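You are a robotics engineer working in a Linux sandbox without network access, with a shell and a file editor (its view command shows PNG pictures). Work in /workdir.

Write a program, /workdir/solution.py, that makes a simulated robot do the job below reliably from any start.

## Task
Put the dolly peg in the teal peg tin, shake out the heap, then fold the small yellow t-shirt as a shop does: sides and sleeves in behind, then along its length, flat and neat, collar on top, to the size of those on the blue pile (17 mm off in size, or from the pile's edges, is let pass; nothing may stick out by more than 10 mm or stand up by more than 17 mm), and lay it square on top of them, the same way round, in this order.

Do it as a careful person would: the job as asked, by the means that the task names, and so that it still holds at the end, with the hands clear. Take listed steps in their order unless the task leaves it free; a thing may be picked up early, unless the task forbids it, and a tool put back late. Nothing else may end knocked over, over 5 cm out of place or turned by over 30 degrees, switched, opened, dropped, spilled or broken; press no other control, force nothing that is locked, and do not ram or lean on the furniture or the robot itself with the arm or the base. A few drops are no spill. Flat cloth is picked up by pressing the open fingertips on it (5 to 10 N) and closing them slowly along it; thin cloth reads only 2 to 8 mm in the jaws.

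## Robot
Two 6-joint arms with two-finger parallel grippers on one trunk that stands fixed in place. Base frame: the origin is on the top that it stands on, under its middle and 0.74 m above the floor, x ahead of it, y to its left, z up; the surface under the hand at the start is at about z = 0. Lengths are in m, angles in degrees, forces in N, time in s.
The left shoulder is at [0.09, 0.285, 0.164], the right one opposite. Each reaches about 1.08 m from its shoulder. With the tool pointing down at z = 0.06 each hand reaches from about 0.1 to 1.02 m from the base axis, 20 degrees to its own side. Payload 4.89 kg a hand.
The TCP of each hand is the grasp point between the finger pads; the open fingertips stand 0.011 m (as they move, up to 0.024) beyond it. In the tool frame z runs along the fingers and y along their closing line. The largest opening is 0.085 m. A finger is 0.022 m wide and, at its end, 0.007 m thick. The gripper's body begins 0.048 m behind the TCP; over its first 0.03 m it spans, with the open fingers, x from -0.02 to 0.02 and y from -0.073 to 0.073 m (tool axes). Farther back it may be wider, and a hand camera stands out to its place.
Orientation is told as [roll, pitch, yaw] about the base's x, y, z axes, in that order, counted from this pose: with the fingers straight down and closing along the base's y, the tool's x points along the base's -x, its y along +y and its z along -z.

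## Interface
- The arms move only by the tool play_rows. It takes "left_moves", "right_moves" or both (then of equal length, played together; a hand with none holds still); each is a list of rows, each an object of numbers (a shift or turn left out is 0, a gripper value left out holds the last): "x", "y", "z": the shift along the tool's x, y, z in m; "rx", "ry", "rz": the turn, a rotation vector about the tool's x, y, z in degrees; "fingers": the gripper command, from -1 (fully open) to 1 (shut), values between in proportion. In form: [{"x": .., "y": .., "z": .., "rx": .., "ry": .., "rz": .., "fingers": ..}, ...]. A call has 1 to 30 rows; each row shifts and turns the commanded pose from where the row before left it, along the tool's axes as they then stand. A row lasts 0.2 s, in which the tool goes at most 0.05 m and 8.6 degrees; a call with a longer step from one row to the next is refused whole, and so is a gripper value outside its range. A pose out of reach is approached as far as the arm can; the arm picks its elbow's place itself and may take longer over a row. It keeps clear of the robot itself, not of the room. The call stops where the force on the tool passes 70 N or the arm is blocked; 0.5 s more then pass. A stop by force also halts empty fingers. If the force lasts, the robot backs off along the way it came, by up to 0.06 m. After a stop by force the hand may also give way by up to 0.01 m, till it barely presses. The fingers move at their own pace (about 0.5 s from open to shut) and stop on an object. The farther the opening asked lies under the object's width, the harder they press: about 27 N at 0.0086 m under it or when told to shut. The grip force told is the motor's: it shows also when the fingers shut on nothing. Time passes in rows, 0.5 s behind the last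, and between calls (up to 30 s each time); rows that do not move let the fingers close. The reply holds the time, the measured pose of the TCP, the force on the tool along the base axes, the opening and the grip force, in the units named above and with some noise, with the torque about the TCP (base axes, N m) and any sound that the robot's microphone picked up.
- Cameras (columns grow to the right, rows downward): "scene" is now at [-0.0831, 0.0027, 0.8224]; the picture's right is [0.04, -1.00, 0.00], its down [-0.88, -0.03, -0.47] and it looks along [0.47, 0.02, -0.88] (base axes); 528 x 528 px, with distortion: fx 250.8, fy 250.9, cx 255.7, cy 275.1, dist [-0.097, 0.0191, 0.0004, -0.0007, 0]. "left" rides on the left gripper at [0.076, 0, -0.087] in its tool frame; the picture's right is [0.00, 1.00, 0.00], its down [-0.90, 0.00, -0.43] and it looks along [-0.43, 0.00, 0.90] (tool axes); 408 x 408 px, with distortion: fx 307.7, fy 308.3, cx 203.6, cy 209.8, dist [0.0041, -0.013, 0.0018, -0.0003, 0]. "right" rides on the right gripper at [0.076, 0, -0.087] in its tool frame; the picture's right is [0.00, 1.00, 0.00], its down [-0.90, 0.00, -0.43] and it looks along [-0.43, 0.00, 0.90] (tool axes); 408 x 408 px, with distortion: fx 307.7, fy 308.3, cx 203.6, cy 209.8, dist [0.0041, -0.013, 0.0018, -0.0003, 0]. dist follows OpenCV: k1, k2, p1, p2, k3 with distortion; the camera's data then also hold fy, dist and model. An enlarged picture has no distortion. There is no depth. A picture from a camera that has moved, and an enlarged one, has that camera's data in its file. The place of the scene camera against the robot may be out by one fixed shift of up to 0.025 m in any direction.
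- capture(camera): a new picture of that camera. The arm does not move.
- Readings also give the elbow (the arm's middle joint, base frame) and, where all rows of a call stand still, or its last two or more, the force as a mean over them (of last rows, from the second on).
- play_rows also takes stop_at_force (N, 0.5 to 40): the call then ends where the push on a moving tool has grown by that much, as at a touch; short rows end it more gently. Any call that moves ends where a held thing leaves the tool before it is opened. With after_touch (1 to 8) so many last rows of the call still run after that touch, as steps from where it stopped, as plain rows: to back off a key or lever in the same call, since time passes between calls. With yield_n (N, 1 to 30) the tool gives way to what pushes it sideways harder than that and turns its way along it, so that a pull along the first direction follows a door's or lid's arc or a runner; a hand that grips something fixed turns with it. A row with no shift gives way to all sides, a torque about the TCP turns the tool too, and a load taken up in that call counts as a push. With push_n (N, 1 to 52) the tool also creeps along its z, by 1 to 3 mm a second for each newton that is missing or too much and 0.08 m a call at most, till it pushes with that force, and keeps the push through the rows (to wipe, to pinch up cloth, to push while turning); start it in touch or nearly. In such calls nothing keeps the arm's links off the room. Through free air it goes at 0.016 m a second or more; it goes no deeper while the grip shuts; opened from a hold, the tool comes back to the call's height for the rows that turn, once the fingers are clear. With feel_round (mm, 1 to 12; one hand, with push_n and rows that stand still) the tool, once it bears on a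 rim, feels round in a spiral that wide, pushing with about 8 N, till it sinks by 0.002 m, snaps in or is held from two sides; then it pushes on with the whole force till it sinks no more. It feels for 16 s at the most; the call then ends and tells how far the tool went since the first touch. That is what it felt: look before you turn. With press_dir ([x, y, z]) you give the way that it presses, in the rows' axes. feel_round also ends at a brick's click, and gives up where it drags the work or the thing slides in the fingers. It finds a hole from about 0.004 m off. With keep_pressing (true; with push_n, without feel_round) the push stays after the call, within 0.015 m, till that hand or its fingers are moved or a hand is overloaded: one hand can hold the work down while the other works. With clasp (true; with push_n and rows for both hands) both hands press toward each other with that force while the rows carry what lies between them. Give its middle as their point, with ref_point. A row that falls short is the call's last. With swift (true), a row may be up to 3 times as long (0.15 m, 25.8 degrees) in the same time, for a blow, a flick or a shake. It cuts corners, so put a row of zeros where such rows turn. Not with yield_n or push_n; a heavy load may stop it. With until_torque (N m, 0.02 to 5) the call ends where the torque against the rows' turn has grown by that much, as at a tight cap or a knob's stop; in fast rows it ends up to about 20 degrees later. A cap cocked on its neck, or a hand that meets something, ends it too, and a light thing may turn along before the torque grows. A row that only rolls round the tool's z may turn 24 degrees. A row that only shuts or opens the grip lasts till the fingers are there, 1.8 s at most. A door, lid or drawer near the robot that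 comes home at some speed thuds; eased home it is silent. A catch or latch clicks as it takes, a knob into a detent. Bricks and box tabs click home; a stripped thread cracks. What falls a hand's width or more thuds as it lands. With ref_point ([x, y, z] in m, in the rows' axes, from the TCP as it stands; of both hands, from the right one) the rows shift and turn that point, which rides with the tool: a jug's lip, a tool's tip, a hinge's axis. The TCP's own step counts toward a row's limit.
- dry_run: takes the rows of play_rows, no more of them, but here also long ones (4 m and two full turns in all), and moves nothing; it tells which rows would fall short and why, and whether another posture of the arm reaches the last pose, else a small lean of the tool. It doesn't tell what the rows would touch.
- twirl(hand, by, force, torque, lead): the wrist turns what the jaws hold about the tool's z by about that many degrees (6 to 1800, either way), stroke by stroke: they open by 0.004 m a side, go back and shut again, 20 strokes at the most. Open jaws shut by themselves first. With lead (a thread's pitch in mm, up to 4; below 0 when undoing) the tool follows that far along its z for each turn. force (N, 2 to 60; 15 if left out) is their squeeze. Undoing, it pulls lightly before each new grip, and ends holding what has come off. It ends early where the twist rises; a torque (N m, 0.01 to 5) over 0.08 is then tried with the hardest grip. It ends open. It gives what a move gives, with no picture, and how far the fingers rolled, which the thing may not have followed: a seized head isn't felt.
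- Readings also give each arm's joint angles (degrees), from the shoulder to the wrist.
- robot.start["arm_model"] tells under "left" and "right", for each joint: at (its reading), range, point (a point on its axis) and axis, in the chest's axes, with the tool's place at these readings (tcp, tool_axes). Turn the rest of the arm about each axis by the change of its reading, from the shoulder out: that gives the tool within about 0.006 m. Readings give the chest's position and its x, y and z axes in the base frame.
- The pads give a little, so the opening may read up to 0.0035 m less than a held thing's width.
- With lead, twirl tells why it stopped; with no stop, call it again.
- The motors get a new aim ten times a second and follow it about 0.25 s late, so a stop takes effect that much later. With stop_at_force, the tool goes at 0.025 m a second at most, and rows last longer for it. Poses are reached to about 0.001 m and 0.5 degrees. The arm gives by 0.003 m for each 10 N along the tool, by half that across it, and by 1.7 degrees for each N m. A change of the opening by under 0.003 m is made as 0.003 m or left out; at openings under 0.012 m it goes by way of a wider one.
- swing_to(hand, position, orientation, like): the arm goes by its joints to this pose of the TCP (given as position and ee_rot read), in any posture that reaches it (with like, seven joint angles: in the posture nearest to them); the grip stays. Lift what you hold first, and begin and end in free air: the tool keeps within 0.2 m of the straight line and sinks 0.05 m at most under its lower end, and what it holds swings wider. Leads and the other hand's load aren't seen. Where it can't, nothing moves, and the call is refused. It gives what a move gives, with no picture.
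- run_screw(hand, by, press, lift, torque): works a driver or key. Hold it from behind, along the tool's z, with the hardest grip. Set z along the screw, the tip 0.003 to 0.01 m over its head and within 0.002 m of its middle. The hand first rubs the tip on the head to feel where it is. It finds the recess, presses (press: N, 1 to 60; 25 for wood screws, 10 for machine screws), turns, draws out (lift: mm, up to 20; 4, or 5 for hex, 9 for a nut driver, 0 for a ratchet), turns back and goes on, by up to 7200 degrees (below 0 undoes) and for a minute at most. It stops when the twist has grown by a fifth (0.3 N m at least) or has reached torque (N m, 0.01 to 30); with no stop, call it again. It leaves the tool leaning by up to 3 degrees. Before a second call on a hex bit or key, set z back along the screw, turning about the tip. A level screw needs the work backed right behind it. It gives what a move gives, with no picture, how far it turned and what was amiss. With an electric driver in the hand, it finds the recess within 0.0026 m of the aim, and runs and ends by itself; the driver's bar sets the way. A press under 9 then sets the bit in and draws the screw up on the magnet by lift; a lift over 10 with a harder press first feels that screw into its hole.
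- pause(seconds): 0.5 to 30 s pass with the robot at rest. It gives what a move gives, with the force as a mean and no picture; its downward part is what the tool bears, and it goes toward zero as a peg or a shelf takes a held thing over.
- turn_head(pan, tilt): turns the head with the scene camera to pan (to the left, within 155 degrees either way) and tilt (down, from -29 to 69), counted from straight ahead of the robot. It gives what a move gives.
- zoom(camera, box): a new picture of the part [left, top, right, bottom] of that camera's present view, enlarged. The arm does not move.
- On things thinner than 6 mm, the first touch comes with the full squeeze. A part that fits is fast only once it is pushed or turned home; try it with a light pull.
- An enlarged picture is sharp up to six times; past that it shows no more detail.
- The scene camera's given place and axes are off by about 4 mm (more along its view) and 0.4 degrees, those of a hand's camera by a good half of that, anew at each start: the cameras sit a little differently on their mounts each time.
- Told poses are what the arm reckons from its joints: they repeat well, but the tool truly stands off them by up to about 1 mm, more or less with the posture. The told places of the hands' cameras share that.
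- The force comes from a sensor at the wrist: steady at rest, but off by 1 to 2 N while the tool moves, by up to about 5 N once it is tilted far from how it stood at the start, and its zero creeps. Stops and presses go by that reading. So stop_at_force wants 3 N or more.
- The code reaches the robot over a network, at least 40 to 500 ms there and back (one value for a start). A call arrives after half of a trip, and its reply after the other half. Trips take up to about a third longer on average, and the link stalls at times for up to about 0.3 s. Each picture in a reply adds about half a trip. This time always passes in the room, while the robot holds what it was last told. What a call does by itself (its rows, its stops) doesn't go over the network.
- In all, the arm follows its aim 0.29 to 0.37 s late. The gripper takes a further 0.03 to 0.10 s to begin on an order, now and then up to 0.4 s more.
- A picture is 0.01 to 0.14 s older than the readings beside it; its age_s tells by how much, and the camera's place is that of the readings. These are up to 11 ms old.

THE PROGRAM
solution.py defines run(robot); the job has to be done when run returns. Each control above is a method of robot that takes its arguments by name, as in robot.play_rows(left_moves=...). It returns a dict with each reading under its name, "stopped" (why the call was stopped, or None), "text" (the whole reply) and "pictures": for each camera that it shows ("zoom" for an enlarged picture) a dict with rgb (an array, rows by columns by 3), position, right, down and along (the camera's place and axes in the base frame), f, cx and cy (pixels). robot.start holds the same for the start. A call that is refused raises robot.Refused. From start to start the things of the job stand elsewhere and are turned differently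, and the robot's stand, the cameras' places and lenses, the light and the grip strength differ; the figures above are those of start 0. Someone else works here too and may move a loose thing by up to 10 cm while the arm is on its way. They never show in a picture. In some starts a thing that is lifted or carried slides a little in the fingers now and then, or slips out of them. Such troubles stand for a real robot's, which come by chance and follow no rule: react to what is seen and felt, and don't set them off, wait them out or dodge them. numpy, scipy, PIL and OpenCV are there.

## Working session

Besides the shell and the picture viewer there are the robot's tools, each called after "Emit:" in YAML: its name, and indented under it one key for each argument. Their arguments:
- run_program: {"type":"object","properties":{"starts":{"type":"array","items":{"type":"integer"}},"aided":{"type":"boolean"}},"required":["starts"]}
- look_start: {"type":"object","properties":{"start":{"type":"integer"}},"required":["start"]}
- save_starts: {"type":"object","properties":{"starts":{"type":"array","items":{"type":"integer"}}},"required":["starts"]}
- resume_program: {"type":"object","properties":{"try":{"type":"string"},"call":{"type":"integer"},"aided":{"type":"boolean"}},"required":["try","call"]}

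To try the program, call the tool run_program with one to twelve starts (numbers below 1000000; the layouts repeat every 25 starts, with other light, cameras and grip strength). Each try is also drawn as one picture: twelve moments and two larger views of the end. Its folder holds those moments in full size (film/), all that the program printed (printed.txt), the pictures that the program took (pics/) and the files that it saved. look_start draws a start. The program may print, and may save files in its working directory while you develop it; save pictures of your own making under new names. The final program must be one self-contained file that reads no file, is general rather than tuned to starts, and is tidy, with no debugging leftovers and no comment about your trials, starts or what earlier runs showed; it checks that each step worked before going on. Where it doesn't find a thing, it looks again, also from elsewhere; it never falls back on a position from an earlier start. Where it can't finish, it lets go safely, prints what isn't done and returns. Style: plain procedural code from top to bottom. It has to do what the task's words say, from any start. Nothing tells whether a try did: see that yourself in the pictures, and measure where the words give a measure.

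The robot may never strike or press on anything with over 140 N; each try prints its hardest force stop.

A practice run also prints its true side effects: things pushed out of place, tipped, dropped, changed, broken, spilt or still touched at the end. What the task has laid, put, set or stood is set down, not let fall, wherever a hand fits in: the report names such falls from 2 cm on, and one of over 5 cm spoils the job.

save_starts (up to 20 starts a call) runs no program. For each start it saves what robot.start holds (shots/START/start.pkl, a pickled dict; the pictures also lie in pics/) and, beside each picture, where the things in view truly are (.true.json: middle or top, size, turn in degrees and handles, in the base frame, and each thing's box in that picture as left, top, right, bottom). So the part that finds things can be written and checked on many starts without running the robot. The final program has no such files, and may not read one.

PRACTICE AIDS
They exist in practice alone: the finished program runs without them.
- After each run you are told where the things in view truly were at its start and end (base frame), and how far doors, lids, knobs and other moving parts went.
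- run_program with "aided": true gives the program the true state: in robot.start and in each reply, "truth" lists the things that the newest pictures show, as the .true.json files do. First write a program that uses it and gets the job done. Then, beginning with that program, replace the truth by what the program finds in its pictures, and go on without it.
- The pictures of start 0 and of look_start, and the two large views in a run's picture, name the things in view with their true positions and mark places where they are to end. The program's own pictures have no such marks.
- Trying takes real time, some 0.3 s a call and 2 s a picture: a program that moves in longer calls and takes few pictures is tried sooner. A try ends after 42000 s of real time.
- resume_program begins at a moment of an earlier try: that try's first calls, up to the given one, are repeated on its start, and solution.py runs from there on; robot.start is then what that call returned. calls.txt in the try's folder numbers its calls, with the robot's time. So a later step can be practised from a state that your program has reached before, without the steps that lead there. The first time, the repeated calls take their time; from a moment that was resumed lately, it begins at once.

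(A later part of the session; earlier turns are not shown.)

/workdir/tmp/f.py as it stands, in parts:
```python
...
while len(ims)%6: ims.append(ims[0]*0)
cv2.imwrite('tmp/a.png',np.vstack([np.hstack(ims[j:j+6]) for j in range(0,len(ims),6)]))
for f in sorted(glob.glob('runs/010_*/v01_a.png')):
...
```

Emit:
run_program:
  starts: [0,1,2,3,4,5,6,7,8,9,10,11]
  aided: true

```text
start 0: the program ran to its end; ended at 191 s after 63 calls; force stops 0; side effects: none; picture: runs/014_start0/film.png
truly, at the start (base frame, m): dolly peg middle [0.024, -0.074, 0.008], turned 3.0 degrees; tin top [0.031, -0.22, 0.004], turned -91.0 degrees; small yellow t-shirt middle [0.165, 0.209, 0.033], its own corners (two of the hem, then the upper outer ends) [[0.097, 0.209, 0.001], [0.156, 0.211, 0.001], [0.199, 0.11, 0.001], [0.11, 0.287, 0.001]], the middle of its top edge [0.254, 0.203, 0.008], 19% lying open; ironing basket middle [0.435, 0.408, 0.023], turned -1.0 degrees; folded blue t-shirt middle [0.211, -0.188, 0.031], turned -87.0 degrees; folded blue t-shirt middle [0.222, -0.183, 0.01], turned -90.0 degrees
truly, at the end (base frame, m): dolly peg middle [0.024, -0.074, 0.008], turned 3.0 degrees; tin top [0.031, -0.22, 0.004], turned -91.0 degrees; small yellow t-shirt middle [0.484, -0.04, 0.013], its own corners (two of the hem, then the upper outer ends) [[0.502, -0.238, 0.002], [0.583, -0.211, 0.002], [0.477, 0.104, 0.006], [0.576, 0.054, 0.003]], the middle of its top edge [0.408, 0.122, 0.002], 50% lying open; folded blue t-shirt middle [0.211, -0.188, 0.031], turned -87.0 degrees; folded blue t-shirt middle [0.222, -0.183, 0.01], turned -90.0 degrees

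start 1: the program ran to its end; ended at 247 s after 71 calls; force stops 0; side effects: none; picture: runs/014_start1/film.png
truly, at the start (base frame, m): dolly peg middle [0.028, -0.093, 0.008], turned 12.0 degrees; tin top [0.023, -0.232, 0.004], turned -80.0 degrees; small yellow t-shirt middle [0.165, 0.209, 0.033], its own corners (two of the hem, then the upper outer ends) [[0.097, 0.209, 0.001], [0.156, 0.211, 0.001], [0.199, 0.11, 0.001], [0.11, 0.287, 0.001]], the middle of its top edge [0.254, 0.203, 0.008], 19% lying open; ironing basket middle [0.509, 0.389, 0.023], turned -11.0 degrees
truly, at the end (base frame, m): dolly peg middle [0.028, -0.093, 0.008], turned 12.0 degrees; tin top [0.023, -0.232, 0.004], turned -80.0 degrees; small yellow t-shirt middle [0.458, -0.041, 0.006], its own corners (two of the hem, then the upper outer ends) [[0.634, -0.148, 0.002], [0.409, -0.271, 0.042], [0.581, -0.032, 0.001], [0.538, 0.166, 0.002]], the middle of its top edge [0.371, 0.116, 0.011], 58% lying open; folded blue t-shirt middle [0.224, -0.223, 0.031], turned -83.0 degrees; folded blue t-shirt middle [0.236, -0.214, 0.01], turned -86.0 degrees

start 2: the program ran to its end; ended at 148 s after 45 calls; force stops 0; side effects: none; picture: runs/014_start2/film.png
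truly, at the start (base frame, m): dolly peg middle [0.031, -0.093, 0.008], turned -26.0 degrees; tin top [0.007, -0.216, 0.004], turned -88.0 degrees; small yellow t-shirt middle [0.155, 0.191, 0.033], its own corners (two of the hem, then the upper outer ends) [[0.223, 0.191, 0.001], [0.164, 0.189, 0.001], [0.121, 0.29, 0.001], [0.21, 0.113, 0.001]], the middle of its top edge [0.066, 0.197, 0.008], 19% lying open; ironing basket middle [0.484, 0.385, 0.023], turned -13.0 degrees; folded blue t-shirt middle [0.216, -0.197, 0.031], turned -93.0 degrees; folded blue t-shirt middle [0.226, -0.196, 0.01], turned -95.0 degrees
truly, at the end (base frame, m): dolly peg middle [0.031, -0.093, 0.008], turned -26.0 degrees; tin top [0.007, -0.216, 0.004], turned -88.0 degrees; small yellow t-shirt middle [0.497, -0.027, 0.009], its own corners (two of the hem, then the upper outer ends) [[0.711, -0.156, 0.002], [0.418, -0.275, 0.012], [0.276, 0.055, 0.01], [0.622, 0.176, 0.001]], the middle of its top edge [0.483, 0.041, 0.002], 69% lying open; folded blue t-shirt middle [0.216, -0.197, 0.031], turned -93.0 degrees; folded blue t-shirt middle [0.226, -0.196, 0.01], turned -95.0 degrees

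start 3: the program ran to its end; ended at 235 s after 72 calls; force stops 0; side effects: none; picture: runs/014_start3/film.png
truly, at the start (base frame, m): dolly peg middle [0.027, -0.102, 0.008], turned 1.0 degrees; tin top [0.022, -0.228, 0.004], turned -83.0 degrees; small yellow t-shirt middle [0.155, 0.191, 0.033], its own corners (two of the hem, then the upper outer ends) [[0.223, 0.191, 0.001], [0.164, 0.189, 0.001], [0.121, 0.29, 0.001], [0.21, 0.113, 0.001]], the middle of its top edge [0.066, 0.197, 0.008], 19% lying open; ironing basket middle [0.466, 0.421, 0.023], turned 1.0 degrees
truly, at the end (base frame, m): dolly peg middle [0.027, -0.102, 0.008], turned 1.0 degrees; tin top [0.022, -0.228, 0.004], turned -83.0 degrees; small yellow t-shirt middle [0.457, -0.037, 0.007], its own corners (two of the hem, then the upper outer ends) [[0.634, -0.211, 0.002], [0.376, -0.281, 0.014], [0.276, -0.045, 0.014], [0.64, 0.06, 0.008]], the middle of its top edge [0.429, 0.086, 0.021], 77% lying open; folded blue t-shirt middle [0.222, -0.214, 0.031], turned -92.0 degrees; folded blue t-shirt middle [0.232, -0.212, 0.01], turned -94.0 degrees

start 4: the program ran to its end; ended at 219 s after 77 calls; force stops 0; side effects: ws tee is still touched; picture: runs/014_start4/film.png
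truly, at the start (base frame, m): dolly peg middle [0.031, -0.103, 0.008], turned -40.0 degrees; tin top [0.012, -0.235, 0.004], turned -90.0 degrees; small yellow t-shirt middle [0.165, 0.209, 0.033], its own corners (two of the hem, then the upper outer ends) [[0.097, 0.209, 0.001], [0.156, 0.211, 0.001], [0.199, 0.11, 0.001], [0.11, 0.287, 0.001]], the middle of its top edge [0.254, 0.203, 0.008], 19% lying open; ironing basket middle [0.464, 0.404, 0.023], turned 2.0 degrees
truly, at the end (base frame, m): dolly peg middle [0.031, -0.103, 0.008], turned -40.0 degrees; tin top [0.012, -0.235, 0.004], turned -90.0 degrees; small yellow t-shirt middle [0.462, -0.063, 0.013], its own corners (two of the hem, then the upper outer ends) [[0.606, -0.182, 0.001], [0.529, -0.247, 0.02], [0.403, -0.011, 0.011], [0.432, 0.03, 0.033]], the middle of its top edge [0.4, 0.088, 0.002], 36% lying open; folded blue t-shirt middle [0.229, -0.239, 0.01], turned -97.0 degrees; folded blue t-shirt middle [0.219, -0.237, 0.031], turned -95.0 degrees
FAILED the cloth is not in the fingers

start 5: the program ran to its end; ended at 185 s after 58 calls; force stops 0; side effects: none; picture: runs/014_start5/film.png
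truly, at the start (base frame, m): dolly peg middle [0.01, -0.095, 0.008], turned -20.0 degrees; tin top [0.003, -0.218, 0.004], turned -98.0 degrees; small yellow t-shirt middle [0.165, 0.209, 0.033], its own corners (two of the hem, then the upper outer ends) [[0.097, 0.209, 0.001], [0.156, 0.211, 0.001], [0.199, 0.11, 0.001], [0.11, 0.287, 0.001]], the middle of its top edge [0.254, 0.203, 0.008], 19% lying open; ironing basket middle [0.537, 0.415, 0.023], turned 10.0 degrees; folded blue t-shirt middle [0.225, -0.229, 0.031], turned -88.0 degrees; folded blue t-shirt middle [0.235, -0.225, 0.01], turned -91.0 degrees
truly, at the end (base frame, m): dolly peg middle [0.01, -0.095, 0.008], turned -20.0 degrees; tin top [0.003, -0.218, 0.004], turned -98.0 degrees; small yellow t-shirt middle [0.489, -0.038, 0.007], its own corners (two of the hem, then the upper outer ends) [[0.233, -0.046, 0.009], [0.456, -0.107, 0.04], [0.69, 0.139, 0.009], [0.432, -0.261, 0.003]], the middle of its top edge [0.645, -0.118, 0.009], 71% lying open; folded blue t-shirt middle [0.225, -0.229, 0.031], turned -88.0 degrees; folded blue t-shirt middle [0.235, -0.225, 0.01], turned -91.0 degrees

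start 6: the program ran to its end; ended at 183 s after 58 calls; force stops 0; side effects: none; picture: runs/014_start6/film.png
truly, at the start (base frame, m): dolly peg middle [0.034, -0.078, 0.008], turned -6.0 degrees; tin top [0.005, -0.207, 0.004], turned -97.0 degrees; small yellow t-shirt middle [0.155, 0.191, 0.033], its own corners (two of the hem, then the upper outer ends) [[0.223, 0.191, 0.001], [0.164, 0.189, 0.001], [0.121, 0.29, 0.001], [0.21, 0.113, 0.001]], the middle of its top edge [0.066, 0.197, 0.008], 19% lying open; ironing basket middle [0.491, 0.396, 0.023], turned -5.0 degrees; folded blue t-shirt middle [0.221, -0.206, 0.031], turned -89.0 degrees
truly, at the end (base frame, m): dolly peg middle [0.034, -0.078, 0.008], turned -6.0 degrees; tin top [0.005, -0.207, 0.004], turned -97.0 degrees; small yellow t-shirt middle [0.492, 0.008, 0.008], its own corners (two of the hem, then the upper outer ends) [[0.692, -0.153, 0.002], [0.408, -0.237, 0.003], [0.309, 0.038, 0.024], [0.61, 0.087, 0.006]], the middle of its top edge [0.485, 0.095, 0.013], 76% lying open; folded blue t-shirt middle [0.221, -0.206, 0.031], turned -89.0 degrees; folded blue t-shirt middle [0.231, -0.202, 0.01], turned -91.0 degrees

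start 7: the program ran to its end; ended at 218 s after 67 calls; force stops 0; side effects: none; picture: runs/014_start7/film.png
truly, at the start (base frame, m): dolly peg middle [0.014, -0.091, 0.008], turned -9.0 degrees; tin top [0.021, -0.218, 0.004], turned -89.0 degrees; small yellow t-shirt middle [0.155, 0.191, 0.033], its own corners (two of the hem, then the upper outer ends) [[0.223, 0.191, 0.001], [0.164, 0.189, 0.001], [0.121, 0.29, 0.001], [0.21, 0.113, 0.001]], the middle of its top edge [0.066, 0.197, 0.008], 19% lying open; ironing basket middle [0.51, 0.43, 0.023], turned -4.0 degrees; folded blue t-shirt middle [0.222, -0.212, 0.031], turned -86.0 degrees; folded blue t-shirt middle [0.234, -0.205, 0.01], turned -88.0 degrees
truly, at the end (base frame, m): dolly peg middle [0.014, -0.091, 0.008], turned -9.0 degrees; tin top [0.021, -0.218, 0.004], turned -89.0 degrees; small yellow t-shirt middle [0.444, 0.008, 0.012], its own corners (two of the hem, then the upper outer ends) [[0.472, -0.022, 0.051], [0.555, 0.094, 0.017], [0.618, -0.136, 0.002], [0.315, -0.021, 0.025]], the middle of its top edge [0.382, -0.073, 0.002], 50% lying open; folded blue t-shirt middle [0.222, -0.212, 0.031], turned -86.0 degrees; folded blue t-shirt middle [0.234, -0.205, 0.01], turned -88.0 degrees

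start 8: the program ran to its end; ended at 133 s after 45 calls; force stops 0; side effects: none; picture: runs/014_start8/film.png
truly, at the start (base frame, m): dolly peg middle [0.016, -0.097, 0.008], turned -32.0 degrees; tin top [0.015, -0.228, 0.004], turned -108.0 degrees; small yellow t-shirt middle [0.155, 0.191, 0.033], its own corners (two of the hem, then the upper outer ends) [[0.223, 0.191, 0.001], [0.164, 0.189, 0.001], [0.121, 0.29, 0.001], [0.21, 0.113, 0.001]], the middle of its top edge [0.066, 0.197, 0.008], 19% lying open; ironing basket middle [0.474, 0.381, 0.023], turned -13.0 degrees; folded blue t-shirt middle [0.221, -0.219, 0.031], turned -92.0 degrees; folded blue t-shirt middle [0.232, -0.218, 0.01], turned -94.0 degrees
truly, at the end (base frame, m): dolly peg middle [0.016, -0.097, 0.008], turned -32.0 degrees; tin top [0.015, -0.228, 0.004], turned -108.0 degrees; small yellow t-shirt middle [0.504, -0.002, 0.01], its own corners (two of the hem, then the upper outer ends) [[0.716, -0.068, 0.002], [0.443, -0.205, 0.006], [0.276, -0.019, 0.002], [0.639, 0.111, 0.001]], the middle of its top edge [0.519, -0.064, 0.002], 55% lying open; folded blue t-shirt middle [0.221, -0.219, 0.031], turned -92.0 degrees; folded blue t-shirt middle [0.232, -0.218, 0.01], turned -94.0 degrees

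start 9: the program ran to its end; ended at 176 s after 58 calls; force stops 0; side effects: none; picture: runs/014_start9/film.png
truly, at the start (base frame, m): dolly peg middle [0.018, -0.101, 0.008], turned -33.0 degrees; tin top [0.006, -0.23, 0.004], turned -81.0 degrees; small yellow t-shirt middle [0.165, 0.209, 0.033], its own corners (two of the hem, then the upper outer ends) [[0.097, 0.209, 0.001], [0.156, 0.211, 0.001], [0.199, 0.11, 0.001], [0.11, 0.287, 0.001]], the middle of its top edge [0.254, 0.203, 0.008], 19% lying open; ironing basket middle [0.475, 0.408, 0.023], turned -9.0 degrees; folded blue t-shirt middle [0.222, -0.18, 0.031], turned -86.0 degrees; folded blue t-shirt middle [0.234, -0.174, 0.01], turned -89.0 degrees
truly, at the end (base frame, m): dolly peg middle [0.018, -0.101, 0.008], turned -33.0 degrees; tin top [0.006, -0.23, 0.004], turned -81.0 degrees; small yellow t-shirt middle [0.496, -0.017, 0.007], its own corners (two of the hem, then the upper outer ends) [[0.672, -0.198, 0.012], [0.499, -0.24, 0.011], [0.314, -0.005, 0.001], [0.589, 0.062, 0.019]], the middle of its top edge [0.44, 0.167, 0.002], 78% lying open; folded blue t-shirt middle [0.22, -0.181, 0.031], turned -86.0 degrees; folded blue t-shirt middle [0.232, -0.174, 0.01], turned -88.0 degrees

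start 10: the program ran to its end; ended at 196 s after 59 calls; force stops 0; side effects: none; picture: runs/014_start10/film.png
truly, at the start (base frame, m): dolly peg middle [0.035, -0.089, 0.008], turned -26.0 degrees; tin top [0.027, -0.243, 0.004], turned -89.0 degrees; small yellow t-shirt middle [0.155, 0.191, 0.033], its own corners (two of the hem, then the upper outer ends) [[0.223, 0.191, 0.001], [0.164, 0.189, 0.001], [0.121, 0.29, 0.001], [0.21, 0.113, 0.001]], the middle of its top edge [0.066, 0.197, 0.008], 19% lying open; ironing basket middle [0.488, 0.42, 0.023], turned 2.0 degrees; folded blue t-shirt middle [0.219, -0.235, 0.031], turned -88.0 degrees; folded blue t-shirt middle [0.229, -0.231, 0.01], turned -91.0 degrees
truly, at the end (base frame, m): dolly peg middle [0.035, -0.089, 0.008], turned -26.0 degrees; tin top [0.027, -0.243, 0.004], turned -89.0 degrees; small yellow t-shirt middle [0.492, -0.074, 0.006], its own corners (two of the hem, then the upper outer ends) [[0.412, -0.316, 0.008], [0.662, -0.215, 0.001], [0.624, 0.062, 0.001], [0.322, -0.077, 0.012]], the middle of its top edge [0.469, 0.017, 0.01], 77% lying open; folded blue t-shirt middle [0.219, -0.235, 0.031], turned -88.0 degrees; folded blue t-shirt middle [0.229, -0.231, 0.01], turned -91.0 degrees

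start 11: the program ran to its end; ended at 183 s after 58 calls; force stops 0; side effects: none; picture: runs/014_start11/film.png
truly, at the start (base frame, m): dolly peg middle [0.028, -0.091, 0.008], turned -29.0 degrees; tin top [0.032, -0.237, 0.004], turned -86.0 degrees; small yellow t-shirt middle [0.155, 0.191, 0.033], its own corners (two of the hem, then the upper outer ends) [[0.223, 0.191, 0.001], [0.164, 0.189, 0.001], [0.121, 0.29, 0.001], [0.21, 0.113, 0.001]], the middle of its top edge [0.066, 0.197, 0.008], 19% lying open; ironing basket middle [0.522, 0.419, 0.023], turned -8.0 degrees; folded blue t-shirt middle [0.223, -0.207, 0.031], turned -80.0 degrees; folded blue t-shirt middle [0.234, -0.195, 0.01], turned -83.0 degrees
truly, at the end (base frame, m): dolly peg middle [0.028, -0.091, 0.008], turned -29.0 degrees; tin top [0.032, -0.237, 0.004], turned -86.0 degrees; small yellow t-shirt middle [0.469, -0.036, 0.007], its own corners (two of the hem, then the upper outer ends) [[0.672, -0.21, 0.005], [0.374, -0.268, 0.003], [0.223, -0.007, 0.007], [0.652, 0.132, 0.001]], the middle of its top edge [0.443, 0.021, 0.002], 79% lying open; folded blue t-shirt middle [0.223, -0.207, 0.031], turned -80.0 degrees; folded blue t-shirt middle [0.234, -0.195, 0.01], turned -83.0 degrees
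```

```bash
cd /workdir && cat > vm.py <<'E'
import sys,glob,cv2,numpy as np
# vm.py run regex scale [starts]   one row per start of the kept pictures whose name matches
import re
run,pat,sc=sys.argv[1],sys.argv[2],float(sys.argv[3])
num=lambda d:int(d.split('start')[-1].split('_')[0])
ds=sorted(glob.glob(f'runs/{run}_*'),key=num)
if len(sys.argv)>4: ds=[d for d in ds if str(num(d)) in sys.argv[4:]]
rows=[]
for d in ds:
    ims=[]
    for f in sorted(glob.glob(f'{d}/[vsz][0-9]*.png'),key=lambda f:int(re.findall(r'\d+',f.split('/')[-1])[0])):
        if not re.search(pat,f.split('/')[-1]): continue
        im=cv2.imread(f)
        if im.shape[:2]==(680,950): im=im[95:495,255:715] if 'end' not in f and 'pile' not in f else im[330:580,470:720]
        s=sc*400/im.shape[0]
        im=cv2.resize(im,None,fx=s,fy=s,interpolation=cv2.INTER_AREA if s<1 else cv2.INTER_CUBIC)[:int(sc*400)]
        cv2.putText(im,str(num(d))+' '+f.split('/')[-1][1:-4],(3,12),0,0.45,(0,0,255),1); ims.append(im)
    if ims: rows.append(ims)
lines=[[]]
for ims in rows:
    if lines[-1] and sum(i.shape[1] for i in lines[-1]+ims)>1990: lines.append([])
    for im in ims:
        if sum(i.shape[1] for i in lines[-1])+im.shape[1]>1990: lines.append([])
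        lines[-1].append(im)
lines=[np.hstack(l) for l in lines if l]; W=max(l.shape[1] for l in lines)
out=np.vstack([np.pad(l,((0,0),(0,W-l.shape[1]),(0,0))) for l in lines]); cv2.imwrite('tmp/a.png',out); print(out.shape)
E
python3 vm.py 014 'fit|v.*side|v.*hem' 0.5 0 1 2 3 4 5; cp tmp/a.png tmp/b.png;  python3 vm.py 014 'fit|v.*side|v.*hem' 0.5 6 7 8 9 10 11; for k in 0 1 2 3 4 5 6 7 8 9 10 11; do echo -n "$k: "; grep -h '^==\|TROUBLE\|FAILED' runs/014_start$k/log.txt | cut -c1-50 | sed 's/\[.*//' | tr '\n' ' '; echo; done
```

```text
(1200, 1840, 3)
(1200, 1610, 3)
0: == spread  == shoulders -1 == shoulders 1 == spread  == spread  
1: == spread  == shoulders -1 == shoulders 1 == shoulders 1 == spread  == spread  
2: == spread  == shoulders -1 == shoulders -1 == shoulders 1 
3: == spread  == shoulders -1 == shoulders -1 == spread  == spread  == shoulders -1 
4: == spread  == spread  == shoulders -1 == shoulders 1 == shoulders 1 == side -1 {'left': array( == side 1 {'left': array( == hem  FAILED the cloth is not in the fingers 
5: == spread  == shoulders -1 == shoulders 1 == spread  == shoulders -1 
6: == spread  == shoulders -1 == spread  == shoulders -1 == shoulders 1 
7: == spread  == shoulders -1 == shoulders 1 TROUBLE the cloth is not in the fingers == spread  == spread  == shoulders -1 
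8: == spread  == shoulders -1 == shoulders -1 == shoulders 1 
9: == spread  == spread  == shoulders -1 == shoulders -1 == shoulders 1 
10: == spread  == shoulders -1 == shoulders -1 == spread  == shoulders -1 
11: == spread  == spread  == shoulders -1 == shoulders -1 == shoulders 1 
```

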